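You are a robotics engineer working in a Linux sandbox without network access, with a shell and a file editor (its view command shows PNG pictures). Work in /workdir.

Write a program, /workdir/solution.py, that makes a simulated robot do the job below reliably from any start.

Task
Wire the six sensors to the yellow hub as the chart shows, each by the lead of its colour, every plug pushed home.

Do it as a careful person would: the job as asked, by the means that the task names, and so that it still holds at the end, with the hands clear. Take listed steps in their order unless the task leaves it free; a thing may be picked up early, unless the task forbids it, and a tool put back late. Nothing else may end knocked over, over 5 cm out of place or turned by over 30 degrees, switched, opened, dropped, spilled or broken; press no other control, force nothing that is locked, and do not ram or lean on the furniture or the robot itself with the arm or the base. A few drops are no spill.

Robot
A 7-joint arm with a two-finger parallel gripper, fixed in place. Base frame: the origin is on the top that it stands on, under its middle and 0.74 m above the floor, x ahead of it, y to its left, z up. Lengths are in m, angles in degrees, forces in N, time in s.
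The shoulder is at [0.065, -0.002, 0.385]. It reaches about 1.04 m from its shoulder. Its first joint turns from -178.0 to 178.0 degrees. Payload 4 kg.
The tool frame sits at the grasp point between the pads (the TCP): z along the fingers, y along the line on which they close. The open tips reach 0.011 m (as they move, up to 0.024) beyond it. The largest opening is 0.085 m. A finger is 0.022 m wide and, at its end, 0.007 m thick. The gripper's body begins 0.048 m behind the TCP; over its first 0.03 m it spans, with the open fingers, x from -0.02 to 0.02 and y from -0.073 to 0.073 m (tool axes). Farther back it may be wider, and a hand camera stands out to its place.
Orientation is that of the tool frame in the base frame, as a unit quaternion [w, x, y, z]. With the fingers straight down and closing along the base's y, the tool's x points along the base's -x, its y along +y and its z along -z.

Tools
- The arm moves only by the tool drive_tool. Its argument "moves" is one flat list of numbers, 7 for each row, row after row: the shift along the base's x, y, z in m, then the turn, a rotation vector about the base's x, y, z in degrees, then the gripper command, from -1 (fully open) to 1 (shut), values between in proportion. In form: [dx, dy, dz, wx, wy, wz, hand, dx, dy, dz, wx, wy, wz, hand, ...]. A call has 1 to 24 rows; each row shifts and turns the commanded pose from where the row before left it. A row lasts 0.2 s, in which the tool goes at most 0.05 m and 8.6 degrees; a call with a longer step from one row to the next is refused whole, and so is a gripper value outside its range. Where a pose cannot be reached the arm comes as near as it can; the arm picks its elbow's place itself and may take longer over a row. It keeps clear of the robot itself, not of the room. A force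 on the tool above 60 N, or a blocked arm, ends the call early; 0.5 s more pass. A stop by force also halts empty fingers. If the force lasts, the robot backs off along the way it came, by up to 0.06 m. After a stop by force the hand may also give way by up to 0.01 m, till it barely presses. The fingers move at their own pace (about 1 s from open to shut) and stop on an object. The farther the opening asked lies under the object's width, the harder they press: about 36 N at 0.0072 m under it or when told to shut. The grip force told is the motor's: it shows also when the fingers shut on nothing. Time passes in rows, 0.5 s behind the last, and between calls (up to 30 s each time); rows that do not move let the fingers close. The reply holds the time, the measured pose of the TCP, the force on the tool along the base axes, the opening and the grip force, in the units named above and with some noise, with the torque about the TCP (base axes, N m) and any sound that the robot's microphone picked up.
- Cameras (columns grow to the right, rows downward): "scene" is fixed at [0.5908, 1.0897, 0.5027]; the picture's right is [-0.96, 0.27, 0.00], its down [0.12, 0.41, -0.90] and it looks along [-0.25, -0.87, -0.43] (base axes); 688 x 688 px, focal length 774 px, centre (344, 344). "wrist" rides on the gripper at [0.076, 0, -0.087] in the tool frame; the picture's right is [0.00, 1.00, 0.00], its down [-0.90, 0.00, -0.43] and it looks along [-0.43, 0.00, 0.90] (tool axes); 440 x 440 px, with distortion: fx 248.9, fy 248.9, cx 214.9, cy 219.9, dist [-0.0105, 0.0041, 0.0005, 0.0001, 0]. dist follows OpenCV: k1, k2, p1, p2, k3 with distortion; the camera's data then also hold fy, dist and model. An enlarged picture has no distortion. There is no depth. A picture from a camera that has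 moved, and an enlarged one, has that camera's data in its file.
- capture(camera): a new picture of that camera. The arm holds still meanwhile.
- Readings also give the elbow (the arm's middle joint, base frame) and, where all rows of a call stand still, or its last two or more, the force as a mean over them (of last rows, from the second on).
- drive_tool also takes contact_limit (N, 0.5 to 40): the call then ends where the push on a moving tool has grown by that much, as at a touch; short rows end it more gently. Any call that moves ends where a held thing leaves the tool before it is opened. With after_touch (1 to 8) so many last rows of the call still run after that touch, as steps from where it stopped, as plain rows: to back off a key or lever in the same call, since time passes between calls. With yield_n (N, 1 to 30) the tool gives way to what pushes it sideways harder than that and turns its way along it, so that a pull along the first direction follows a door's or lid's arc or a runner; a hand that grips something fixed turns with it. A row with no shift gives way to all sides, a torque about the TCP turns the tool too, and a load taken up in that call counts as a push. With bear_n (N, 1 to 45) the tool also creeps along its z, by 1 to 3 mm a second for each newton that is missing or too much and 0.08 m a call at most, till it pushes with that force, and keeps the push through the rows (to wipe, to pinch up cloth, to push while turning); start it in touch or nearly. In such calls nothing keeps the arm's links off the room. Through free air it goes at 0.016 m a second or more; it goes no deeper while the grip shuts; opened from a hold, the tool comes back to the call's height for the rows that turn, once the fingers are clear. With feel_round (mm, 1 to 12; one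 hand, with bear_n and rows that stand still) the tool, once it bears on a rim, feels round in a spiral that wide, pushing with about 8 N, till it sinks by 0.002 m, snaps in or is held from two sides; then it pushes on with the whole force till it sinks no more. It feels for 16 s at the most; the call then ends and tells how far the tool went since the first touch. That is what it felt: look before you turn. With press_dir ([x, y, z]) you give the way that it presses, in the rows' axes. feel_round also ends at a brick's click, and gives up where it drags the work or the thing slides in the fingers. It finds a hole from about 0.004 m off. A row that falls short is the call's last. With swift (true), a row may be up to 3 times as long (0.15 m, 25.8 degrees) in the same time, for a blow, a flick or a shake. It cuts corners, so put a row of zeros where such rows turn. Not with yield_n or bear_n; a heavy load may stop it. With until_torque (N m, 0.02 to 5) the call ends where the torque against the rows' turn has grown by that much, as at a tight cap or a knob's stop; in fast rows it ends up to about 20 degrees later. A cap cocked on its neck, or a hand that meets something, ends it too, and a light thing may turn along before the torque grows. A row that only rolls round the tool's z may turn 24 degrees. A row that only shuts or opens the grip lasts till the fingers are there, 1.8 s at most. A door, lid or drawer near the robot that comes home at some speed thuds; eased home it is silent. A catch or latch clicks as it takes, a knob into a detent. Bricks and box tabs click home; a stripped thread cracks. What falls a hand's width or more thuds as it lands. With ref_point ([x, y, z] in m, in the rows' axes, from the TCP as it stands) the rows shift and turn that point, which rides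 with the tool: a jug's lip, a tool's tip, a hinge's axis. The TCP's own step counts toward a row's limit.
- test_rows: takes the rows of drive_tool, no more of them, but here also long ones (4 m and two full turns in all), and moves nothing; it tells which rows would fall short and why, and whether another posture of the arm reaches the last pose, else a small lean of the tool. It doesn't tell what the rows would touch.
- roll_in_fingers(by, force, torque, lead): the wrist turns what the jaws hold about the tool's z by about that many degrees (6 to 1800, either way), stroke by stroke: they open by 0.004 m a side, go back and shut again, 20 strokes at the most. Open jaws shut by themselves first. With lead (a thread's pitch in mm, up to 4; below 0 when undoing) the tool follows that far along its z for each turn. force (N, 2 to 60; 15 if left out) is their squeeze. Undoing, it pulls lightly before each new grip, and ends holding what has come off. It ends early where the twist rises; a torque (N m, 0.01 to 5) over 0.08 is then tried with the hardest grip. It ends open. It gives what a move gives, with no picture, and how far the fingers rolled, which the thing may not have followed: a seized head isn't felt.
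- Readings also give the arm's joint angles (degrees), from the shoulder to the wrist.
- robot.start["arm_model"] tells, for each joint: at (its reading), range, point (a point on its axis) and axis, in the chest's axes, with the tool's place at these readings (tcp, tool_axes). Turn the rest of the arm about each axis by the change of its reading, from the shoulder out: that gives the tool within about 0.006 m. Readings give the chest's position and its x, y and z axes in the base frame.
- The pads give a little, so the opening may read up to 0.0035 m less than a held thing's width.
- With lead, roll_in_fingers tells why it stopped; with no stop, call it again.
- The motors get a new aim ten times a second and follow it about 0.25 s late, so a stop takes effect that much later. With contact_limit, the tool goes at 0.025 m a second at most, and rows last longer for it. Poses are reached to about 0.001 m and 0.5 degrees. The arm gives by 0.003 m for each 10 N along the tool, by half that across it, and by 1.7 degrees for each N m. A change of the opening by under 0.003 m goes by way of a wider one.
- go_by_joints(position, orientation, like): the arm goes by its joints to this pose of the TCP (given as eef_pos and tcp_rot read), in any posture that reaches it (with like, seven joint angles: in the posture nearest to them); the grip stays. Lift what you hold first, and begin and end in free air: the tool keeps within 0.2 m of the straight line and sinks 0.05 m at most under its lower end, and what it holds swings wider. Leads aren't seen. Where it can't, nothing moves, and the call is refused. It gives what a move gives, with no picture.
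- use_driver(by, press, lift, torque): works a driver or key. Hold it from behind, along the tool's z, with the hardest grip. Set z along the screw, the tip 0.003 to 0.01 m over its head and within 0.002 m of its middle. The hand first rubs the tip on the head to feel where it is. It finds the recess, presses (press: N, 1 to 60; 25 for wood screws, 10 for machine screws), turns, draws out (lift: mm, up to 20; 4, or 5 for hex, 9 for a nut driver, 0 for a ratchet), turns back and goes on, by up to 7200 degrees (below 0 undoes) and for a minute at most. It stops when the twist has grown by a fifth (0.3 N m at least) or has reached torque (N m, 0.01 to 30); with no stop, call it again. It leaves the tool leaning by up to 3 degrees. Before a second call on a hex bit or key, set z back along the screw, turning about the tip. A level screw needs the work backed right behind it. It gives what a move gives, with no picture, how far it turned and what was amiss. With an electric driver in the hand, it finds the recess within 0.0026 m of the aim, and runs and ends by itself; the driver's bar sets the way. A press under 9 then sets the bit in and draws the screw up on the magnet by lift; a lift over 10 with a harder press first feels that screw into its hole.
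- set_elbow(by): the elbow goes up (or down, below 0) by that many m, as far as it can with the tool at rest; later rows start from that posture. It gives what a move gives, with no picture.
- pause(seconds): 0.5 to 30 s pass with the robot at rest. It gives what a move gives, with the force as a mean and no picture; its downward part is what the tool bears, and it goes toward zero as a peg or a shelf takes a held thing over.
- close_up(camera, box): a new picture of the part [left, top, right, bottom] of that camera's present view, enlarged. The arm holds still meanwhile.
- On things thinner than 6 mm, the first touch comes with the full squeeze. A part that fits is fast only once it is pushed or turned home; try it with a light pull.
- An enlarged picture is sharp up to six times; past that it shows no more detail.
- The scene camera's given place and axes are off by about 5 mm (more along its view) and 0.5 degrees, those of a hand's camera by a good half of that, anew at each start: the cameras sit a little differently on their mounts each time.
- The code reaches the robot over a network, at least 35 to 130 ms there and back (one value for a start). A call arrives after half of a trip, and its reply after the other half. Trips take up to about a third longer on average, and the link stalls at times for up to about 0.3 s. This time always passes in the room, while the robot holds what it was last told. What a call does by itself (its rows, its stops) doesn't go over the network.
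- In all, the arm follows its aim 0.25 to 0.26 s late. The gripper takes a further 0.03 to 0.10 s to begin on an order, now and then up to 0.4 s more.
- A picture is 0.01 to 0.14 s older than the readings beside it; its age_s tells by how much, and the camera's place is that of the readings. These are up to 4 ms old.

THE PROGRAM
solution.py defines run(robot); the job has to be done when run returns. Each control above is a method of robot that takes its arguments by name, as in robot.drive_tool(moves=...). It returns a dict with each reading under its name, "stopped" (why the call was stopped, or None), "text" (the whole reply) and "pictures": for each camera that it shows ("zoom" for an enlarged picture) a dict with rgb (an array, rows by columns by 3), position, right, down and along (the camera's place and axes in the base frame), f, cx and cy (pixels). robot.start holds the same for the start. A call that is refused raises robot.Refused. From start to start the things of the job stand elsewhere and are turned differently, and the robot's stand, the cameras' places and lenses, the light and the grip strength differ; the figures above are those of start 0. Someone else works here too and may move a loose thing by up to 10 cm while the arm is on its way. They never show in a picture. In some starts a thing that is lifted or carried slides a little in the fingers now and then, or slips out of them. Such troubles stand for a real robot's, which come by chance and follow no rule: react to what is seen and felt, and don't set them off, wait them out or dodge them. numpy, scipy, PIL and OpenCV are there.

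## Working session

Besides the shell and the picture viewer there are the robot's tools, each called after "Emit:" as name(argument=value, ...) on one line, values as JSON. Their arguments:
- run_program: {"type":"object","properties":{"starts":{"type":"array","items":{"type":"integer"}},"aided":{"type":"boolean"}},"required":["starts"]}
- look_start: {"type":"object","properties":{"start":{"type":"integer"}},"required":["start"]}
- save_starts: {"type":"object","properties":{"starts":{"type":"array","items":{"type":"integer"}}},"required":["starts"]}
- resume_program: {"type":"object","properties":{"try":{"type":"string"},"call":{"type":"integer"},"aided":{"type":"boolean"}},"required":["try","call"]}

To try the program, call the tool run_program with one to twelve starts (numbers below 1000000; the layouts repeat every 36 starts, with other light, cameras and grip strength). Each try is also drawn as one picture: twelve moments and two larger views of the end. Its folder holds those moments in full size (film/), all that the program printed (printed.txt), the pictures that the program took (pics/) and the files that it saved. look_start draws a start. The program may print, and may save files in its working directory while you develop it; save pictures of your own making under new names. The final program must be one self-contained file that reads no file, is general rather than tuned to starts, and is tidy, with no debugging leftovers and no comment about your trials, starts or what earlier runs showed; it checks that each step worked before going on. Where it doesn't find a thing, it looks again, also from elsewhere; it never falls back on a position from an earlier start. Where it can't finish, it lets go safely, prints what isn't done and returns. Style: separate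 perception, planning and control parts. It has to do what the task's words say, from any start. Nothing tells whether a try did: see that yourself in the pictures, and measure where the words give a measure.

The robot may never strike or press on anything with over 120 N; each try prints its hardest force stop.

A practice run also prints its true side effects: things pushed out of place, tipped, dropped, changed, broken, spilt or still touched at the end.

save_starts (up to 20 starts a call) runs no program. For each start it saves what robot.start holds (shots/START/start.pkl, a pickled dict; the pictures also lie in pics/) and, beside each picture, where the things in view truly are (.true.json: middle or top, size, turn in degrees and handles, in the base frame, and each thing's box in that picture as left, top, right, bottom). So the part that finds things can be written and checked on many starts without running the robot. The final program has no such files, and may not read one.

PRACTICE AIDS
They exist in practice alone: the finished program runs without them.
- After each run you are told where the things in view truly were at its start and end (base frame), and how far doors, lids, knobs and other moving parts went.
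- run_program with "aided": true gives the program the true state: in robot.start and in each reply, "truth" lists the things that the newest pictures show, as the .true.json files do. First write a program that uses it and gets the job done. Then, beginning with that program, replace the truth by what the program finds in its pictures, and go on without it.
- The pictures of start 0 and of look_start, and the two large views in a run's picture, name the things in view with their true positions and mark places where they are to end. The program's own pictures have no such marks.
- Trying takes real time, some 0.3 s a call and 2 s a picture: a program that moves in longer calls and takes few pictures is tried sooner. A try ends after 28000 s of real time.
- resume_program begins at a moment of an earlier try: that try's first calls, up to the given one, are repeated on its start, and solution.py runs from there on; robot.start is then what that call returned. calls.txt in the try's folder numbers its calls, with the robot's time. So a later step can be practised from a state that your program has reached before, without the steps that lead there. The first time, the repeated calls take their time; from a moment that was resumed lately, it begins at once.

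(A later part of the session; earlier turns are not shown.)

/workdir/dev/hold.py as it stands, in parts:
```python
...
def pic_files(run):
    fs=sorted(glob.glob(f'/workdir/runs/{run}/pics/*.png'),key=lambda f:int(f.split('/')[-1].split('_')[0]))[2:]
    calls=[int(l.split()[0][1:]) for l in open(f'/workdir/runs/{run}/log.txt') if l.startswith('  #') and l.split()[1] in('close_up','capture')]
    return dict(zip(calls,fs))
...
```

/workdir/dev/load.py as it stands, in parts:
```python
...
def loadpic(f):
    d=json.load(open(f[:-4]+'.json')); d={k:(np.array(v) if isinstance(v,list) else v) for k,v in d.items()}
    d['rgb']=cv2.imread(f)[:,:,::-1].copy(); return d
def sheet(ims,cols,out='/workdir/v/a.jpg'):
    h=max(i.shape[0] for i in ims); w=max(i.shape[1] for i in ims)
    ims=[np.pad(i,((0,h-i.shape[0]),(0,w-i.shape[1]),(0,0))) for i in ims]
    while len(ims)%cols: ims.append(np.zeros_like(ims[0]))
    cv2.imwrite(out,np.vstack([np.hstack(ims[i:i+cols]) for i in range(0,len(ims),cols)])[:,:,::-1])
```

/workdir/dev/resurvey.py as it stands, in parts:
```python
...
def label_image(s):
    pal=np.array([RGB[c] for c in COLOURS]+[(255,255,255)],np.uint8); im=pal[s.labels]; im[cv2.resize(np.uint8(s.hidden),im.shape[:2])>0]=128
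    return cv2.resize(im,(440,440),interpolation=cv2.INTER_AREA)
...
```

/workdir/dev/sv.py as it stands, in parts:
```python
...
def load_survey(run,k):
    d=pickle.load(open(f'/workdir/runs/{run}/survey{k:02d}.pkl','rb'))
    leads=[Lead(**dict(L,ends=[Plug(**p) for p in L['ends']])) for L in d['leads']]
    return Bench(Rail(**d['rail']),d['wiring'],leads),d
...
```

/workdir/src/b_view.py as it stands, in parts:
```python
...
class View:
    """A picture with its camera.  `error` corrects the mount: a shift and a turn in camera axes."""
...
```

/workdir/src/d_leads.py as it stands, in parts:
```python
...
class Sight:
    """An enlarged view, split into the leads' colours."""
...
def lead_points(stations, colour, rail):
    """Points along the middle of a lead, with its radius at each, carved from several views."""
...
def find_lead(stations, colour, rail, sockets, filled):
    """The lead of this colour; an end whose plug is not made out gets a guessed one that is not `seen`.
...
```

```bash
cd /workdir; cat src/g_arm.py src/h_job.py
```

```text
# ---------------------------------------------------------------------------
# Control: the arm
# ---------------------------------------------------------------------------
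def grip_command(opening):
    return float(np.clip(1 - 2 * opening / FULL_OPENING, -1, 1))


class Arm:
    """Moves the tool, and keeps the commanded pose (`aim`) beside the measured one (`pose`)."""

    def __init__(self, robot):
        self.robot = robot
        self.lens = robot.start["pictures"]["wrist"]
        self.camera_error = np.zeros(6)
        self.opening = FULL_OPENING
        self.snaps = self.pops = 0
        self.note(robot.start)
        self.aim = self.pose

    def note(self, reply):
        w, x, y, z = reply["tcp_rot"]
        self.pose = Pose.of(reply["eef_pos"], Rotation.from_quat([x, y, z, w]).as_matrix())
        self.force = np.array(reply.get("mean force", reply["force"]), float)
        self.width = reply["width"]
        self.joints = reply["joint angles"]
        self.snaps += "snap" in str(reply.get("heard"))
        self.pops += "pop" in str(reply.get("heard"))

    def go(self, *poses, step=0.045, angle=8.0, rest=0, **options):
        """Moves through the poses and rests for so many rows; returns False if a stop cut it short."""
        rows, last, command = [], self.aim, grip_command(self.opening)
        for goal in poses:
            for pose in poses_between(last, goal, step, angle):
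                rows.append([*map(float, np.concatenate(change_between(last, pose))), command])
                last = pose
        rows += [[0.0] * 6 + [command]] * rest
        for first in range(0, len(rows), 24):
            reply = self.robot.drive_tool(moves=sum(rows[first:first + 24], []), **options)
            self.note(reply)
            if reply["stopped"]:
                self.aim = self.pose
                return False
        self.aim = last
        return True

    def reach(self, *poses, **options):
        """Like `go`, for moves that nothing should stop."""
        if not self.go(*poses, **options):
            raise Mishap("the arm was stopped on its way")

    def set_opening(self, opening):
        self.opening = opening
        self.go(self.aim)

    def settle(self, pose, tolerance=0.0006, tries=5):
        """Nudges the tool until it is measured at the pose, or meets something."""
        for _ in range(tries):
            shift, spin = change_between(self.pose, pose)
            if np.linalg.norm(shift) < tolerance and np.linalg.norm(spin) < 0.8:
                break
            if not self.go(Pose.of(self.aim.position + 0.8 * shift, turn(0.8 * spin) @ self.aim.axes), contact_limit=6):
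                break
        self.aim = self.pose

    def swing_to(self, pose):
        """Goes by the joints into the posture with the elbow up and the last joint free to turn."""
        x, y, z, w = Rotation.from_matrix(pose.axes).as_quat()
        like = [bearing(pose.position - SHOULDER), 25, 0, 70, 0, 85, wrist_turn(pose)]
        try:
            self.note(self.robot.go_by_joints(position=[float(value) for value in pose.position],
                                              orientation=[float(value) for value in (w, x, y, z)],
                                              like=[float(value) for value in like]))
            self.aim = self.pose
        except self.robot.Refused:
            self.go(pose)

    def raise_elbow(self):
        """Brings the elbow back over the arm if it has drifted to one side."""
        if abs(self.joints[2]) > 25:
            self.note(self.robot.set_elbow(by=0.3))

    def look(self):
        return View(self.robot.capture(camera="wrist")["pictures"]["wrist"], self.camera_error)

    def look_at(self, points):
        """An enlarged view of the points from the hand camera."""
        axes = self.pose.axes
        right, down, along = (axes @ CAMERA_AXES).T
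        place = dict(position=self.pose.position + axes @ CAMERA_AT, right=right, down=down, along=along)
        box = View({**self.lens, **place}, self.camera_error).box_round(points)
        return View(self.robot.close_up(camera="wrist", box=box)["pictures"]["zoom"], self.camera_error)


# ---------------------------------------------------------------------------
# Control: getting to know the bench
# ---------------------------------------------------------------------------
def rail_guesses(arm):
    """Rough poses of the rail: from the scene camera first, then from the hand camera all round the robot."""
    yield find_rail(View(arm.robot.start["pictures"]["scene"]))
    yield find_rail(View(arm.robot.capture(camera="scene")["pictures"]["scene"]))
    for pose in search_poses():
        arm.swing_to(pose)
        yield find_rail(arm.look())


def measure_rail(arm):
    """Finds the rail, and calibrates the hand camera on its sockets."""
    arm.go(within_reach(arm.aim.at_height(0.42)))
    for rail in filter(None, rail_guesses(arm)):
        arm.swing_to(survey_poses(rail)[0])
        rail = find_rail(arm.look()) or rail
        pictures = []
        for pose in socket_looks(rail):
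            arm.go(pose, rest=5)
            pictures.append(arm.look().picture)
        rail, error, sound = calibrate(pictures, rail)
        arm.go(survey_poses(rail)[0], rest=1)
        if sound:
            arm.camera_error = error
            return rail
    raise Trouble("the hub was not found")


def learn_wiring(arm, rail, gains):
    """Reads the chart from several poses, until two readings agree."""
    readings = []
    for pose in chart_looks(rail):
        arm.go(pose, rest=1)
        reading = read_chart(arm.look(), gains)
        if reading in readings:
            return reading
        readings += [reading] if reading else []
    if len(readings) != 1:
        raise Trouble("the chart could not be read")
    return readings[0]


# ---------------------------------------------------------------------------
# Control: the job
# ---------------------------------------------------------------------------
CLEAR_Z, LOOK_GAP = 0.26, 0.020
# The push at which a move among the leads ends; a plug needs 10 N to be pulled out.
GENTLE = 6.0
# Where to try next, sideways and up, when the tip meets the socket's face instead of its hole.
SEARCH_OFFSETS = ((0, 0), (0, -0.0028), (0, 0.0028), (0.0022, 0), (-0.0022, 0), (0, -0.0055), (0, 0.0055))
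MOST_STEPS = 70


class Job:
    """Surveys the bench, does the best step, and goes on so until every plug is home."""

    def __init__(self, arm):
        self.arm = arm
        self.rail = measure_rail(arm)
        self.gains = white_balance(arm.look(), self.rail)
        self.wiring = learn_wiring(arm, self.rail, self.gains)
        self.colour_at = {socket: colour for colour, sockets in self.wiring.items() for socket in sockets}
        self.bench = None
        self.filled = set()     # the sockets that hold their plugs
        self.unsure = set()     # those of them whose plugs may not be home
        self.pushed_again = []  # the sockets whose plugs have had another full push
        self.tried = []         # the steps since a plug last went home
        self.picked_at = None

    def undone(self):
        return [f"{colour} lead to {'sensor' if socket in SENSORS else 'hub port'} {socket}"
                for socket, colour in self.colour_at.items() if socket not in self.filled - self.unsure]

    def work(self):
        actions = {"connect": self.connect, "shift": self.shift, "rake": self.rake}
        idle = 0
        for _ in range(MOST_STEPS):
            self.survey(idle)
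            if not self.undone():
                self.inspect()
                if not self.undone():
                    return
            steps = plan_steps(self.bench, self.unsure, self.tried)
            idle = 0 if steps else idle + 1
            if idle > 3:
                raise Trouble("no way was found to get hold of the remaining plugs")
            if steps:
                self.tried.append(steps[0])
                try:
                    actions[steps[0].kind](steps[0])
                except Mishap as mishap:
                    print(f"{steps[0].plug.colour} lead: {mishap}; looking again")
                self.withdraw()
        raise Trouble("too many steps have failed")

    def doubt(self, socket):
        """Notes that the socket's plug looks short of home, unless two full pushes have shown that it is not."""
        if self.pushed_again.count(socket) < 2:
            self.unsure.add(socket)

    def survey(self, variant):
        """Looks at the whole bench from above, and finds the leads."""
        arm, rail, stations = self.arm, self.rail, []
        arm.opening, arm.aim = FULL_OPENING, arm.pose
        for pose in survey_poses(rail, variant):
            arm.go(pose, rest=1)
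            arm.raise_elbow()
            stations.append([self.sight_of(rail.to_base([u, 0.155, 0.0]), 0.17) for u in (-0.3, 0.0, 0.3)])
        if arm.pops:
            self.filled, self.pushed_again, arm.pops = set(), [], 0
        leads = [find_lead(stations, colour, rail, sockets, self.filled) for colour, sockets in self.wiring.items()]
        self.bench = Bench(rail, self.wiring, leads)
        self.filled = {socket for _, socket in self.bench.plugs if socket}
        self.unsure &= self.filled
        for plug, socket in self.bench.plugs:
            if socket and depth_short(plug, rail) > 0.004:
                self.doubt(socket)

    def inspect(self):
        """Looks closely at every socket, to see that its plug is there and in as deep as the others."""
        readings = {socket: [] for socket in SOCKET_U}
        for sockets, variant in product(("DEF", "456", "123", "ABC"), (0, 1)):
            self.arm.go(inspection_pose(self.rail, sockets, variant), rest=3)
            for socket in sockets:
                sight = self.sight_of(self.rail.socket(socket) + 0.02 * self.rail.outward, 0.035)
                short = inspect_socket(self.colour_at[socket], self.rail, socket, sight)
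                readings[socket] += [] if short is None else [short]
        shorts = {socket: np.mean(found) for socket, found in readings.items() if found}
        self.filled = set(shorts)
        for socket, short in shorts.items():
            if short > min(np.median(list(shorts.values())), 0.0) + 0.001:
                self.doubt(socket)
        self.arm.go(survey_poses(self.rail)[2])

    def sight_of(self, point, reach):
        corners = point + box_corners(((-reach, reach), (-reach, reach), (0.0, 0.0))) @ self.rail.axes.T
        return Sight(self.arm.look_at(corners), self.gains)

    def look_closely(self, grip):
        """Brings the hand over the grip, and returns two sights of the spot taken on the way."""
        arm, above = self.arm, grip.pose.drawn_back(0.05)
        high = above.moved(0.07 * UP)
        beside = [within_reach(high.moved(side * 0.05 * grip.pose.axes[:, 1])) for side in (1, -1)]
        aside = max(beside, key=lambda pose: self.bench.hand_gap(pose, grip.opening))
        arm.opening = grip.opening
        arm.reach(within_reach(aside.moved(0.06 * UP)), aside, rest=1)
        sights = [self.sight_of(grip.spot, 0.045)]
        arm.reach(within_reach(high), within_reach(above, *WRIST_RANGE), step=0.02, rest=1)
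        return sights + [self.sight_of(grip.spot, 0.04)]

    def refind(self, plug, sights):
        found = fit_plug(plug, sights, [0.004, 0.004, 0.004, 0.2, 0.15])
        if not found.seen or np.linalg.norm(found.middle - plug.middle) > 0.012:
            raise Mishap("the plug is not where it was seen")
        return found

    def take(self, grip):
        """Comes down on the spot and shuts the fingers on the lead."""
        arm = self.arm
        arm.opening = grip.opening
        arm.reach(grip.pose.drawn_back(0.025), contact_limit=2 * GENTLE)
        arm.settle(grip.pose.drawn_back(0.025), tolerance=0.001, tries=3)
        if arm.go(grip.pose.drawn_back(0.001), step=0.005, contact_limit=GENTLE):
            arm.settle(grip.pose, tries=3)
        if (grip.pose.position - arm.pose.position) @ grip.pose.axes[:, 2] > 0.4 * grip.radius + 0.001:
            raise Mishap("something is under the fingers")
        self.picked_at = arm.pose
        arm.set_opening(0.0)
        self.check_hold(grip)

    def check_hold(self, grip):
        if not -0.0036 < self.arm.width - 2 * grip.radius < 0.003:
            raise Mishap("the fingers do not hold what they should")

    def connect(self, step):
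        """Grips the plug, carries it to its socket and pushes it home."""
        arm = self.arm
        plug = self.refind(step.plug, self.look_closely(step.grip))
        step = connect_step(self.bench, plug, step.socket, step.in_socket)
        if not step:
            raise Mishap("there is no room to grip the plug")
        self.take(step.grip)
        if step.in_socket:
            self.push_again(step)
        else:
            hold = centred(step.plug.in_tool(arm.pose))
            self.carry(step)
            self.insert(step, hold)

    def carry(self, step):
        """Brings the gripped plug over the other leads, to just in front of its socket."""
        arm = self.arm
        before = step.goal.moved(self.rail.outward * (HOME_DEPTH + LOOK_GAP))
        lifted = arm.aim.drawn_back(0.03)
        if not arm.go(lifted, *carry_poses(lifted, before), before, step=0.02, contact_limit=GENTLE):
            self.check_hold(step.grip)
            raise Mishap("the lead is caught")

    def measure_hold(self, hold):
        """Where the plug now lies in the fingers."""
        pose = self.arm.pose
        expected = hold.in_base(pose)
        view = self.arm.look_at(expected.back(np.array([-0.016, PLUG_LENGTH + 0.016])))
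        return held_plug(expected, view, -pose.axes[:, 2]).in_tool(pose)

    def insert(self, step, hold):
        """Feels for the socket's hole with the tip, and pushes the plug in until it snaps."""
        arm, outward = self.arm, self.rail.outward
        for sideways, up in SEARCH_OFFSETS:
            self.check_hold(step.grip)
            hold = self.measure_hold(hold)
            home = socket_pose(self.bench, hold, step.socket, step.goal.roll).moved(self.rail.axes @ [sideways, 0, up])
            before = home.moved(outward * (HOME_DEPTH + 0.004))
            arm.reach(before, step=0.005, contact_limit=2 * GENTLE)
            arm.settle(before)
            snaps = arm.snaps
            arm.go(home, step=0.004, rest=2)
            if (arm.pose.position - home.position) @ outward < 0.008:
                self.press(home, snaps)
            if arm.snaps > snaps or (arm.pose.position - home.position) @ outward < 0.003:
                self.let_go_in_socket()
                self.filled.add(step.socket)
                self.unsure |= set() if arm.snaps > snaps else {step.socket}
                self.tried = []
                return
            arm.reach(home.moved(outward * (HOME_DEPTH + LOOK_GAP)), step=0.008, rest=1)
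        raise Mishap("the plug did not go into its socket")

    def press(self, home, snaps):
        """Pushes the plug on, by aiming ever farther beyond home, until it snaps or the force is ample."""
        arm, outward = self.arm, self.rail.outward
        for beyond in (0.013, 0.019, 0.025, 0.031):
            if arm.snaps > snaps or arm.force @ outward > 26:
                break
            arm.go(home.moved(-beyond * outward), step=0.003, rest=2)

    def push_again(self, step):
        """Gives a plug that is in its socket a full push."""
        arm, snaps = self.arm, self.arm.snaps
        home = arm.pose.moved(-self.rail.outward * max(depth_short(step.plug, self.rail), 0.0))
        self.press(home, snaps)
        self.check_hold(step.grip)
        if arm.snaps > snaps or (arm.pose.position - home.position) @ self.rail.outward < 0.001:
            self.unsure.discard(step.socket)
            self.pushed_again.append(step.socket)
        self.let_go_in_socket()

    def let_go_in_socket(self):
        """Takes the push off, and opens the fingers."""
        arm = self.arm
        arm.go(arm.aim.moved(self.rail.outward * ((arm.pose.position - arm.aim.position) @ self.rail.outward)), step=0.008)
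        arm.set_opening(RELEASE_OPENING)

    def shift(self, step):
        """Lifts the lead by a plug or by its cable, and lays it down elsewhere."""
        arm, grip = self.arm, step.grip
        offset = spot_offset(step.plug.colour, grip, self.look_closely(grip))
        self.take(replace(grip, pose=grip.pose.moved(offset)))
        if not arm.go(arm.aim.drawn_back(0.02), step.goal.moved(0.02 * UP), step=0.012, contact_limit=0.7 * GENTLE):
            arm.go(arm.aim.moved(0.2 * (self.picked_at.position - arm.aim.position) * [1, 1, 0]))
        arm.go(arm.aim.at_height(step.goal.position[2]), step=0.005, contact_limit=0.5 * GENTLE)
        arm.set_opening(grip.opening)

    def rake(self, step):
        """Sets the shut fingers down behind the lead, or on it, and draws it away from the rail."""
        arm, grip = self.arm, step.grip
        spot_offset(step.plug.colour, grip, self.look_closely(replace(grip, opening=RELEASE_OPENING)))
        arm.set_opening(0.0)
        arm.reach(grip.pose.drawn_back(0.015), contact_limit=GENTLE)
        arm.settle(grip.pose.drawn_back(0.015), tries=3)
        floor = grip.pose.at_height(FINGER_REACH * -grip.pose.axes[2, 2] + 0.0005)
        touched = not arm.go(floor, step=0.003, contact_limit=4)
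        options = dict(bear_n=6) if touched else dict(contact_limit=GENTLE)
        arm.go(arm.aim.moved(step.goal.position - grip.pose.position), step=0.006, **options)
        arm.aim = arm.pose

    def withdraw(self):
        """Lays down what the fingers may still hold, and lifts the hand clear."""
        arm = self.arm
        if arm.opening == 0 and arm.width > 0.001:
            self.put_back()
        arm.go(arm.aim.drawn_back(0.04), contact_limit=GENTLE)
        for limit, swing in ((5, 40), (5, -80), (8, 40), (12, 0), (20, 0), (35, 0), (35, 0)):
            if arm.go(within_reach(arm.aim.at_height(max(CLEAR_Z, arm.aim.position[2]))), contact_limit=limit):
                return
            self.shake_off(swing)

    def put_back(self):
        """Returns the held lead to where it was picked up."""
        arm, above = self.arm, self.picked_at.drawn_back(0.03)
        if np.linalg.norm(arm.pose.position - self.picked_at.position) > 0.04:
            arm.go(*carry_poses(arm.aim, above), above, step=0.02, contact_limit=2 * GENTLE)
        arm.go(arm.aim.at_height(self.picked_at.position[2] + 0.001), step=0.005, contact_limit=GENTLE)
        arm.set_opening(arm.width + 0.012)

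    def shake_off(self, swing):
        """Slackens a cable that hangs on the hand, and lets it slip off by turning and working the fingers."""
        arm = self.arm
        slack = arm.aim.moved(0.03 * self.rail.outward).at_height(max(arm.aim.position[2] - 0.04, min(arm.aim.position[2], 0.115)))
        for pose in (within_reach(slack), replace(within_reach(slack), yaw=slack.yaw + swing)):
            if self.bench.fits(pose, arm.opening):
                arm.go(pose, contact_limit=GENTLE)
        if self.bench.fits(arm.aim, FULL_OPENING):
            arm.set_opening(RELEASE_OPENING if arm.opening == FULL_OPENING else FULL_OPENING)


def run(robot):
    job = None
    try:
        job = Job(Arm(robot))
        job.work()
        print("All twelve plugs are home.")
    except (Trouble, robot.Refused) as trouble:
        if job:
            job.withdraw()
        print(f"Stopped: {trouble}.  Not done: {', '.join(job.undone()) if job else 'all six leads'}.")
```

```bash
cd /workdir; cat src/e_plan.py; for f in dev/tail.py dev/key.sh dev/sv.py dev/t_plan.py dev/t_resurvey.py dev/resurvey.py dev/hold.py dev/fuzz.py dev/load.py; do echo "#### $f"; cat $f; done
```

```text
# ---------------------------------------------------------------------------
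# Planning: reach and poses
# ---------------------------------------------------------------------------
def wrist_distance(pose):
    return float(np.linalg.norm(pose.position - pose.axes[:, 2] * WRIST_TO_TCP - SHOULDER))


def looking_pose(camera, target, yaw, off_axis=0.0):
    """The pose that sees the target `off_axis` degrees below the picture's middle.

    The camera gives way towards or from the shoulder as far as the arm's reach demands.
    """
    camera = np.array(camera, float)
    for _ in range(20):
        x, y, z = unit(target - camera) @ Pose(camera, yaw).axes
        pose = Pose(camera, yaw, np.degrees(np.arcsin(-x)) - CAMERA_TILT - off_axis, np.degrees(np.arctan2(-y, z)))
        pose = pose.moved(-pose.axes @ CAMERA_AT)
        distance = wrist_distance(pose)
        excess = distance - np.clip(distance, WRIST_RANGE[0] + 0.02, WRIST_RANGE[1] - 0.01)
        if abs(excess) < 0.002:
            break
        camera -= 0.4 * excess * heading(bearing(camera - SHOULDER))
    return pose


def survey_poses(rail, variant=0):
    """Four poses high above the bench; every part of it is in view from two of them at least."""
    cameras = np.array([(-0.15, 0.09, 0.46), (0.12, 0.08, 0.46), (0.12, 0.26, 0.44), (-0.15, 0.28, 0.46)])
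    cameras += [(0, 0, 0), (-0.06, 0.04, -0.04), (0.05, 0.02, -0.06), (0, 0.06, 0.02)][variant]
    return [looking_pose(rail.to_base(camera), rail.to_base([0.8 * camera[0], 0.14, 0.0]), rail.yaw + 90, -13)
            for camera in cameras]


def chart_looks(rail):
    """Poses that see the chart behind the hub."""
    return [looking_pose(rail.to_base(camera), rail.to_base([0.0, -0.15, 0.16]), rail.yaw + 90, -16)
            for camera in ((-0.03, 0.12, 0.40), (-0.08, 0.16, 0.38), (0.0, 0.08, 0.46))]


def search_poses():
    """Poses that look over the bench all round the robot."""
    return [looking_pose(0.36 * heading(azimuth) + 0.52 * UP, 0.50 * heading(azimuth), azimuth + 90, -12)
            for azimuth in (60, 20, -20, -60, -100, 100, 140)]


def socket_looks(rail):
    """Poses that see the sockets with the tool turned and leaning in different ways."""
    looks = [((0.0, 0.15, 0.28), 0.0, 0, 0), ((0.06, 0.15, 0.18), 0.19, 40, -10),
             ((0.0, 0.19, 0.17), 0.0, 0, -14), ((-0.04, 0.15, 0.18), -0.17, -40, -10),
             ((0.0, 0.14, 0.23), 0.0, -90, -10), ((0.0, 0.14, 0.23), 0.0, -180, -28)]
    return [looking_pose(rail.to_base(camera), rail.to_base([u, 0.0, SOCKET_Z]), rail.yaw + 90 + skew, off_axis)
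            for camera, u, skew, off_axis in looks]


def inspection_pose(rail, sockets, variant):
    """A pose that sees the plugs in these sockets from above."""
    u = np.mean([SOCKET_U[socket] for socket in sockets])
    camera = rail.to_base([u + 0.03 * variant, 0.075 + 0.04 * variant, 0.27])
    return looking_pose(camera, rail.to_base([u, 0.02, SOCKET_Z]), rail.yaw + 90, -8)


def wrist_turn(pose):
    """The last joint's angle at this pose, with the elbow straight up."""
    return wrapped(pose.yaw - bearing(pose.position - SHOULDER) - 15) + 15


def reachable(pose):
    return WRIST_RANGE[0] <= wrist_distance(pose) <= WRIST_RANGE[1] and abs(wrist_turn(pose)) <= WRIST_TURN


def within_reach(pose, near=WRIST_RANGE[0] + 0.005, far=WRIST_RANGE[1] - 0.005):
    """The pose, shifted towards or from the shoulder if it is near the limits of the arm's reach."""
    for _ in range(4):
        distance = wrist_distance(pose)
        pose = pose.moved((np.clip(distance, near, far) - distance) * heading(bearing(pose.position - SHOULDER)))
    return pose


def change_between(start, end):
    """The shift and the rotation vector that lead from one pose to the other."""
    return end.position - start.position, Rotation.from_matrix(end.axes @ start.axes.T).as_rotvec(degrees=True)


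def poses_between(start, end, step, angle):
    """Poses up to `end` in steps of at most that size, on a line that is straight as far as the reach allows."""
    first, last = (np.array([wrist_turn(pose), pose.pitch, pose.roll]) for pose in (start, end))
    reach = [*WRIST_RANGE, wrist_distance(start), wrist_distance(end)]

    def pose_at(share):
        position = start.position + share * (end.position - start.position)
        twist, pitch, roll = first + share * (last - first)
        return within_reach(Pose(position, bearing(position - SHOULDER) + twist, pitch, roll), min(reach), max(reach))

    count = 1
    while True:
        poses = [pose_at(index / count) for index in range(1, count)] + [end]
        sizes = np.linalg.norm([change_between(*pair) for pair in zip([start] + poses, poses)], axis=-1)
        excess = np.max(sizes / [step, angle])
        if excess <= 1 or count > 200:
            return poses
        count = int(np.ceil(count * excess))


#### dev/tail.py


# ======================= DEV TAIL =======================
import pickle as _pk, time as _time, traceback as _tb
_LOG=open('log.txt','w')
def _log(*a): print(*a,file=_LOG,flush=True)
_S={'n':0,'rail':None,'k':0}
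def _mm(p): return '('+','.join(f'{a*1000:.1f}' for a in (_S['rail'].to_rail(p) if _S['rail'] else p))+')'
def _pp(p): return f"{_mm(p.position)} y{wrapped(p.yaw-(_S['rail'].yaw if _S['rail'] else 0)):.1f} p{p.pitch:.1f} r{p.roll:.1f}"
def _pl(p): return f"mid{np.round(p.middle*1000,1)} tip{np.round(p.tip*1000,1)} tilt{np.degrees(np.arcsin(p.way[2])):.1f} fit{p.misfit*1000:.2f}"
class _Robot:
    def __init__(s,r): s.r=r; s.start=r.start; s.Refused=r.Refused
    def __getattr__(s,name):
        def call(**k):
            r=getattr(s.r,name)(**k); _S['n']+=1
            if 'eef_pos' in r:
                w,x,y,z=r['tcp_rot']; p=Pose.of(r['eef_pos'],Rotation.from_quat([x,y,z,w]).as_matrix())
                f=np.array(r.get('mean force',r['force'])); f=f@_S['rail'].axes if _S['rail'] else f
                o={a:b for a,b in k.items() if a not in('moves','position','orientation','like')}
                _log(f"  #{_S['n']} t{r['t']:.0f} {name[:5]} n{len(k.get('moves',[]))//7} {o or ''} {_pp(p)} F{np.round(f,1)} w{r['width']*1000:.1f} j{[int(a) for a in r['joint angles']]} {r.get('heard','')} {r['stopped'] or ''}")
            else: _log(f"  #{_S['n']} {name}")
            return r
        return call
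def _wrap(owner,name,before=None,after=None):
    g=globals(); f=getattr(owner,name) if owner else g[name]
    def w(*a,**k):
        if before: before(*a,**k)
        try: r=f(*a,**k)
        except Mishap as e:
            _log('  MISHAP in',name,e); raise
        if after: after(r,*a,**k)
        return r
    setattr(owner,name,w) if owner else g.__setitem__(name,w)
def _jpg(pic):
    d={k:v for k,v in pic.items() if k!='rgb'}; d['png']=cv2.imencode('.png',np.asarray(pic['rgb']))[1]; return d
def _after_rail(r,arm): _S['rail']=r; _log('RAIL',r,arm.camera_error); _S['err']=arm.camera_error
def _after_survey(r,job,*a):
    _S['k']+=1; b=job.bench
    _log(f"SURVEY {_S['k']} call {_S['n']} undone {len(job.undone())} "+' '.join(f"{s}:{depth_short(p,job.rail)*1000:.1f}" for p,s in b.plugs if s))
    _pk.dump(dict(rail=vars(job.rail),err=job.arm.camera_error,gains=job.gains,wiring=job.wiring,call=_S['n'],per=3,
        leads=[dict(vars(L),ends=[vars(p) for p in L.ends]) for L in b.leads]),open(f"survey{_S['k']:02d}.pkl",'wb'))
def _after_plan(steps,bench,unsure,tried):
    for i,x in enumerate(steps[:3]): _log('STEP' if i==0 else '  alt',_say(x))
def _say(x):
    g=x.grip
    return f"{x.kind} {x.plug.colour} plug{_mm(x.plug.middle)} grip {_pp(g.pose)} rad{g.radius*1000:.1f} o{g.opening*1000:.0f} -> {x.socket or ''} {_pp(x.goal)} cost {x.cost:.1f}"
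_wrap(None,'measure_rail',after=_after_rail)
_wrap(None,'read_chart',after=lambda r,*a:_log('CHART',r))
_wrap(Job,'survey',after=_after_survey)
_wrap(None,'plan_steps',after=_after_plan)
_wrap(Job,'refind',after=lambda r,job,p,s:_log(f"  REFIND {_mm(p.middle)}->{_mm(r.middle)} dir {wrapped(bearing(p.way)-job.rail.yaw):.0f}->{wrapped(bearing(r.way)-job.rail.yaw):.0f} tilt {np.degrees(p.way[2]):.1f}->{np.degrees(r.way[2]):.1f} fit {r.misfit*1000:.2f}"))
_wrap(Job,'take',before=lambda job,g:_log('  TAKE',_pp(g.pose),f'o{g.opening*1000:.0f}'))
_wrap(Job,'carry',before=lambda job,s:_log('  CARRY'))
def _after_hold(r,job,h):
    _log('  HOLD was',_pl(h),'| found',_pl(r))
_wrap(Job,'measure_hold',after=_after_hold)
_wrap(Job,'insert',before=lambda job,s,h:_log('  PUSH home',_pp(socket_pose(job.bench,h,s.socket,s.goal.roll))),after=lambda r,job,s,h:_log('  HOME',s.socket,'unsure' if s.socket in job.unsure else ''))
_wrap(Job,'push_again',before=lambda job,s:_log('  AGAIN',s.socket))
_wrap(Job,'shake_off',before=lambda job,s:_log('  SHAKE'))
_wrap(Job,'put_back',before=lambda job:_log('  PUTBACK'))
_wrap(None,'inspect_socket',after=lambda r,c,rail,s,v:_log('  INSPECT',s,None if r is None else round(r*1000,1)))
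_wrap(None,'spot_offset',after=lambda r,*a:_log('  OFFSET',np.round(r*1000,1)))
for _n in ('connect','shift','rake'): _wrap(Job,_n)
_wrap(Job,'withdraw',before=lambda job:_log('  WITHDRAW'))
_run=run
def run(robot):
    t=_time.time()
    try: _run(_Robot(robot))
    except Exception: _log(_tb.format_exc()); print(_tb.format_exc()[-600:])
    print('surveys',_S['k'],'calls',_S['n'],'real',int(_time.time()-t))
#### dev/key.sh
#!/bin/bash
# key lines of a log
grep -E "^SURVEY|^STEP|MISHAP in (connect|shift|rake)|Trace|Error|pop|thud|stopped" /workdir/runs/$1/log.txt | grep -v "as was asked" | sed -E 's/ j\[[^]]*\]//; s/\.[0-9]([,)])/\1/g; s/([ypr]-?[0-9]+)\.[0-9]/\1/g; s/ undone ([0-9]+).*/ u\1/; s/SURVEY /S/; s/ call / c/; s/STEP //' | awk '/^S[0-9]/{printf "%s ",$0; next}{print}' | cut -c1-200
#### dev/sv.py
# sv.py run [k ...] : plot surveys
exec(open('/workdir/dev/load.py').read()); exec(open('/workdir/dev/plot.py').read())
def load_survey(run,k):
    d=pickle.load(open(f'/workdir/runs/{run}/survey{k:02d}.pkl','rb'))
    leads=[Lead(**dict(L,ends=[Plug(**p) for p in L['ends']])) for L in d['leads']]
    return Bench(Rail(**d['rail']),d['wiring'],leads),d
if __name__=='__main__' and len(sys.argv)>1:
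    ims=[]; run=None
    for a in sys.argv[1:]:
        if '_' in a: run=a; continue
        for k in (range(int(a.split('-')[0]),int(a.split('-')[1])+1) if '-' in a else [int(a)]):
            try: b,d=load_survey(run,k)
            except FileNotFoundError: continue
            ims.append(plot_leads(b.leads,b.rail,f'{run} #{k} call {d["call"]}'))
    if len(ims)>4: ims=[cv2.resize(i,None,fx=.66,fy=.66,interpolation=cv2.INTER_AREA) for i in ims]
    sheet(ims,3 if len(ims)>4 else 2 if len(ims)>1 else 1)
#### dev/t_plan.py
import sys; args=sys.argv[1:]; sys.argv=sys.argv[:1]
exec(open('/workdir/dev/sv.py').read())
for a in args:
    run,ks=a.split(':')
    for k in ks.split(','):
        b,d=load_survey(run,int(k)); t=time.time(); S=plan_steps(b,set(),[]); seen=set(); print(run,k,f'{time.time()-t:.1f}s')
        for x in S:
            key=(x.kind,x.plug.colour,tuple(x.plug.tip))
            if key not in seen and len(seen)<3: seen.add(key); print('   ',say(x,b.rail))
#### dev/t_resurvey.py
# t_resurvey.py RUN:k,k ... : redo surveys with the present code and plot
import sys; todo=sys.argv[1:]; sys.argv=sys.argv[:1]
exec(open('/workdir/dev/resurvey.py').read().split("if __name__")[0])
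ims=[]
for a in todo:
    run,ks=a.split(':')
    for k in map(int,ks.split(',')):
        b,st=stations_of(run,k); t=time.time(); filled={s for _,s in b.plugs if s}
        leads=[find_lead(st,c,b.rail,s,filled) for c,s in b.wiring.items()]; t1=time.time()
        B=Bench(b.rail,b.wiring,leads); S=plan_steps(B,set(),[]); seen=set(); print(run,k,f'{t1-t:.1f}s {time.time()-t1:.1f}s')
        for x in S:
            key=(x.kind,x.plug.colour,tuple(x.plug.tip))
            if key not in seen and len(seen)<2: seen.add(key); print('   ',say(x,b.rail))
        ims.append(plot_leads(leads,b.rail,f'{run} #{k}'))
if len(ims)>4: ims=[cv2.resize(i,None,fx=.66,fy=.66,interpolation=cv2.INTER_AREA) for i in ims]
sheet(ims,3 if len(ims)>4 else 2 if len(ims)>1 else 1)
#### dev/resurvey.py
import sys; args=sys.argv[1:]; sys.argv=sys.argv[:1]
exec(open('/workdir/dev/hold.py').read())
def stations_of(run,k):
    b,d=load_survey(run,k); F=pic_files(run); per=d.get('per',2); calls=[c for c in sorted(F) if c<=d['call']][-4*per:]
    S=[Sight(View(loadpic(F[c]),d['err']),d['gains']) for c in calls]
    return b,[S[i:i+per] for i in range(0,len(S),per)]
def label_image(s):
    pal=np.array([RGB[c] for c in COLOURS]+[(255,255,255)],np.uint8); im=pal[s.labels]; im[cv2.resize(np.uint8(s.hidden),im.shape[:2])>0]=128
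    return cv2.resize(im,(440,440),interpolation=cv2.INTER_AREA)
if __name__=='__main__':
    b,st=stations_of(args[0],int(args[1])); i=int(args[2])
    sheet([s[i].view.rgb for s in st]+[label_image(s[i]) for s in st],4,'/workdir/v/h.jpg')
#### dev/hold.py
exec(open('/workdir/dev/sv.py').read().split("if __name__")[0])
import re
num=r'-?\d+\.?\d*'
def vec(s): return np.array([float(x) for x in re.findall(num,s)])
@lru_cache(None)
def pic_files(run):
    fs=sorted(glob.glob(f'/workdir/runs/{run}/pics/*.png'),key=lambda f:int(f.split('/')[-1].split('_')[0]))[2:]
    calls=[int(l.split()[0][1:]) for l in open(f'/workdir/runs/{run}/log.txt') if l.startswith('  #') and l.split()[1] in('close_up','capture')]
    return dict(zip(calls,fs))
def hold_cases(pattern):
    out=[]
    for f in sorted(glob.glob(f'/workdir/runs/{pattern}*/log.txt')):
        run=f.split('/')[3]; L=open(f).read().split('\n')
        for i,l in enumerate(L):
            if l.startswith('STEP'): step=l
            if l.startswith('SURVEY'): k=int(l.split()[1])
            if 'close_up' in l: call=int(l.split()[0][1:])
            if 'HOLD' in l:
                mids=[vec(x)/1000 for x in re.findall(r'mid\[([^]]*)\]',l)]; tips=[vec(x)/1000 for x in re.findall(r'tip\[([^]]*)\]',l)]
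                c=step.split()[2]
                out.append(dict(run=run,k=k,call=call,colour=c,socket=step.split('-> ')[1][0],holds=[Plug(c,t,unit(t-m)) for m,t in zip(mids,tips)]))
    return out
def case_view(c):
    d=pickle.load(open(f"/workdir/runs/{c['run']}/survey01.pkl",'rb'))
    f=pic_files(c['run'])[c['call']]
    v=View(loadpic(f),d['err']); return v,d['gains'],Pose.of(v.tool_position,v.tool_axes),Rail(**d['rail'])
def draw(v,plugs,cols,text,size=400):
    im=np.ascontiguousarray((255*(v.rgb/255.)**0.7).astype(np.uint8)); s=size/len(im); im=cv2.resize(im,(size,size),interpolation=cv2.INTER_CUBIC)
    for p,col in zip(plugs,cols):
        for q in v.project(np.vstack([plug_outline(p,v.position),p.tip])): cv2.circle(im,(int((q[0]+.5)*s),int((q[1]+.5)*s)),1,col,-1)
    cv2.putText(im,text,(4,14),0,0.45,(255,255,255)); return im
if __name__=='__main__' and len(sys.argv)>1:
    C=hold_cases('010'); want=sys.argv[1:]; ims=[]
    for c in C:
        if f"{c['run'][9:]}:{c['k']}" in want:
            v,g,pose,rail=case_view(c)
            ims.append(draw(v,[h.in_base(pose) for h in c['holds'][:2]],[(255,255,255),(0,255,255)],f"{c['run']} S{c['k']} {c['socket']}",440))
    sheet(ims,4)
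#### dev/fuzz.py
import sys; pat=sys.argv[1]; sys.argv=sys.argv[:1]
exec(open('/workdir/dev/sv.py').read())
import traceback; n=0; worst=0
for f in sorted(glob.glob(f'/workdir/runs/{pat}*/survey*.pkl')):
    b,d=load_survey(f.split('/')[3],int(f[-6:-4])); t=time.time()
    try: S=plan_steps(b,{s for _,s in b.plugs if s},[])
    except Exception: print(f,traceback.format_exc()[-300:]); continue
    worst=max(worst,time.time()-t); n+=1
    miss={s for _,s in b.plugs if s}-{x.socket for x in S if x.in_socket}
    if miss and sum(bool(s) for _,s in b.plugs)==12: print(f,'no re-push for',miss)
    if not [x for x in S if not x.in_socket] and sum(bool(s) for _,s in b.plugs)<12: print(f,'no steps')
print(n,worst)
#### dev/load.py
import glob,pickle,json,sys,time
for f in sorted(glob.glob('/workdir/src/*.py')): exec(compile(open(f).read(),f,'exec'))
def shot(s): return pickle.load(open(f'/workdir/shots/{s}/start.pkl','rb'))
def truth(s):
    T=json.load(open(f'/workdir/shots/{s}/pics/000_scene.true.json'))['things']+json.load(open(f'/workdir/shots/{s}/pics/000_wrist.true.json'))['things']
    return list({(t['name'],tuple(t['centre'])):t for t in T}.values())
def loadpic(f):
    d=json.load(open(f[:-4]+'.json')); d={k:(np.array(v) if isinstance(v,list) else v) for k,v in d.items()}
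    d['rgb']=cv2.imread(f)[:,:,::-1].copy(); return d
def sheet(ims,cols,out='/workdir/v/a.jpg'):
    h=max(i.shape[0] for i in ims); w=max(i.shape[1] for i in ims)
    ims=[np.pad(i,((0,h-i.shape[0]),(0,w-i.shape[1]),(0,0))) for i in ims]
    while len(ims)%cols: ims.append(np.zeros_like(ims[0]))
    cv2.imwrite(out,np.vstack([np.hstack(ims[i:i+cols]) for i in range(0,len(ims),cols)])[:,:,::-1])
```

```bash
cd /workdir; ls runs/012_start14 runs/012_start14/pics | head -60; ls runs/012_start14/pics | tail -30; tail -20 runs/012_start14/log.txt; tail -22 runs/012_start14/calls.txt | cut -c1-200; cat runs/012_start14/printed.txt | tail
```

```text
runs/012_start14:
calls.txt
film
film.png
log.txt
pics
printed.txt
solution.py
survey01.pkl
survey02.pkl
survey03.pkl
survey04.pkl
survey05.pkl

runs/012_start14/pics:
000_scene.json
000_scene.png
000_wrist.json
000_wrist.png
004_wrist.json
004_wrist.png
006_wrist.json
006_wrist.png
009_wrist.json
009_wrist.png
011_wrist.json
011_wrist.png
014_wrist.json
014_wrist.png
016_wrist.json
016_wrist.png
019_wrist.json
019_wrist.png
022_wrist.json
022_wrist.png
024_wrist.json
024_wrist.png
026_wrist.json
026_wrist.png
029_zoom.json
029_zoom.png
030_zoom.json
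030_zoom.png
031_zoom.json
031_zoom.png
033_zoom.json
033_zoom.png
034_zoom.json
034_zoom.png
035_zoom.json
035_zoom.png
038_zoom.json
038_zoom.png
039_zoom.json
039_zoom.png
040_zoom.json
040_zoom.png
043_zoom.json
043_zoom.png
044_zoom.json
219_zoom.json
219_zoom.png
221_zoom.json
221_zoom.png
231_zoom.json
231_zoom.png
246_zoom.json
246_zoom.png
247_zoom.json
247_zoom.png
248_zoom.json
248_zoom.png
250_zoom.json
250_zoom.png
251_zoom.json
251_zoom.png
252_zoom.json
252_zoom.png
254_zoom.json
254_zoom.png
255_zoom.json
255_zoom.png
256_zoom.json
256_zoom.png
258_zoom.json
258_zoom.png
259_zoom.json
259_zoom.png
260_zoom.json
260_zoom.png
  HOME A 
  WITHDRAW
  #213 t338 drive n1 {'contact_limit': 6.0} (276.4,25.7,103.9) y89.7 p0.5 r0.2 F[0.  0.2 0.1] w22.6 j[16, 74, 13, 31, -12, 74, 80]  
  #214 t345 drive n4 {'contact_limit': 5} (262.6,20.1,262.3) y89.7 p0.5 r0.2 F[ 0.5 -0.3 -0.6] w22.6 j[16, 63, 12, 25, -10, 91, 79]  
  #215 t348 drive n11  (-144.2,46.2,352.5) y89.9 p-18.6 r-4.0 F[ 0.3 -0.2 -0.3] w85.4 j[23, -1, 4, 122, -21, 51, 83]  
  #216 close_up
  #217 close_up
  #218 close_up
  #219 t350 drive n7  (111.9,36.7,349.3) y90.2 p-20.1 r2.7 F[-1.  -0.6  0.3] w85.4 j[12, 34, 9, 72, -26, 76, 92]  
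  #220 close_up
  #221 close_up
  #222 close_up
  #223 t353 drive n5  (114.6,179.2,354.4) y90.1 p2.7 r2.8 F[-0.2 -0.6  0.1] w85.4 j[36, 49, 15, 39, -10, 95, 63]  
  #224 close_up
  #225 close_up
  #226 close_up
  #227 t356 drive n7  (-146.4,197.7,377.8) y90.3 p4.4 r-4.0 F[ 0.3 -0.5 -1. ] w85.4 j[68, 18, 17, 89, 0, 73, 38]  
  #228 close_up
  #229 close_up
  #230 close_up
209 331.9 s drive_tool
210 333.9 s drive_tool
211 334.9 s drive_tool
212 335.8 s drive_tool
213 338.0 s drive_tool
214 344.9 s drive_tool
215 347.9 s drive_tool
216 348.0 s close_up
217 348.2 s close_up
218 348.4 s close_up
219 350.5 s drive_tool
220 350.6 s close_up
221 350.7 s close_up
222 350.9 s close_up
223 352.7 s drive_tool
224 352.8 s close_up
225 353.0 s close_up
226 353.3 s close_up
227 355.5 s drive_tool
228 355.6 s close_up
229 355.8 s close_up
230 356.0 s close_up
```

```bash
cd /workdir; cat > dev/t_x.py <<'EOF'
import sys; sys.argv=sys.argv[:1]
exec(open('/workdir/dev/resurvey.py').read().split("if __name__")[0])
import resource
run='012_start14'
b,d=load_survey(run,5); F=pic_files(run); calls=sorted(F)[-12:]; print(calls)
S=[Sight(View(loadpic(F[c]),d['err']),d['gains']) for c in calls]; st=[S[i:i+3] for i in range(0,12,3)]
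for c,s in b.wiring.items():
    t=time.time(); P,R=lead_points(st,c,b.rail); print(c,len(P),time.time()-t,resource.getrusage(0).ru_maxrss//1024,flush=True)
sheet([s[i].view.rgb for s in st for i in (1,2)]+[label_image(s[i]) for s in st for i in (1,2)],4,'/workdir/v/h.jpg')
for c,s in b.wiring.items():
    t=time.time(); L=find_lead(st,c,b.rail,s,{'F','E','4','6','A'}); print(c,len(L.cable),time.time()-t,resource.getrusage(0).ru_maxrss//1024,flush=True)
EOF
(ulimit -v 2500000; timeout 200 python3 dev/t_x.py)
```

```text
[216, 217, 218, 220, 221, 222, 224, 225, 226, 228, 229, 230]
yellow 543 0.8769092559814453 435
green 455 0.745567798614502 442
purple 327 0.7075889110565186 463
orange 404 0.7175788879394531 463
blue 423 0.7956304550170898 469
red 530 0.756157398223877 497
yellow 387 0.8447041511535645 497
green 403 1.0638926029205322 497
purple 260 0.9981729984283447 497
orange 352 0.8697869777679443 497
blue 360 0.6252529621124268 497
red 390 0.6424887180328369 497
```

```bash
cd /workdir; cat /sys/fs/cgroup/memory.events /sys/fs/cgroup/memory.max /sys/fs/cgroup/memory.peak 2>&1 | head -20; dmesg 2>&1 | tail -5; free -m; for s in 2 3 5 6 8 9 10 11 13 14 15 16; do echo $s $(tail -1 runs/012_start$s/printed.txt) $(stat -c '%y' runs/012_start$s/survey01.pkl | cut -c12-19) $(stat -c '%y' runs/012_start$s/log.txt| cut -c12-19); done; df -h /workdir | tail -1
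```

```text
cat: /sys/fs/cgroup/memory.events: No such file or directory
cat: /sys/fs/cgroup/memory.max: No such file or directory
cat: /sys/fs/cgroup/memory.peak: No such file or directory
bash: line 111: dmesg: command not found
               total        used        free      shared  buff/cache   available
Mem:            3984         337        3369          13         506        3646
Swap:              0           0           0
2 surveys 20 calls 774 real 1330 21:50:49 22:11:48
3 surveys 26 calls 999 real 1567 21:50:04 22:15:07
5 surveys 21 calls 842 real 1395 21:50:53 22:12:53
6 surveys 17 calls 673 real 1218 21:50:52 22:09:53
8 surveys 24 calls 937 real 1528 21:50:47 22:15:01
9 surveys 19 calls 745 real 1313 21:50:35 22:11:12
10 surveys 19 calls 736 real 1276 21:50:32 22:10:32
11 surveys 18 calls 728 real 1271 21:50:05 22:10:11
13 surveys 20 calls 672 real 1236 21:50:12 22:09:35
14 21:50:35 21:56:27
15 surveys 18 calls 684 real 1231 21:50:41 22:09:49
16 surveys 18 calls 614 real 1151 21:50:08 22:08:13
/dev/vda        252G  3.4G   78G   5% /
```

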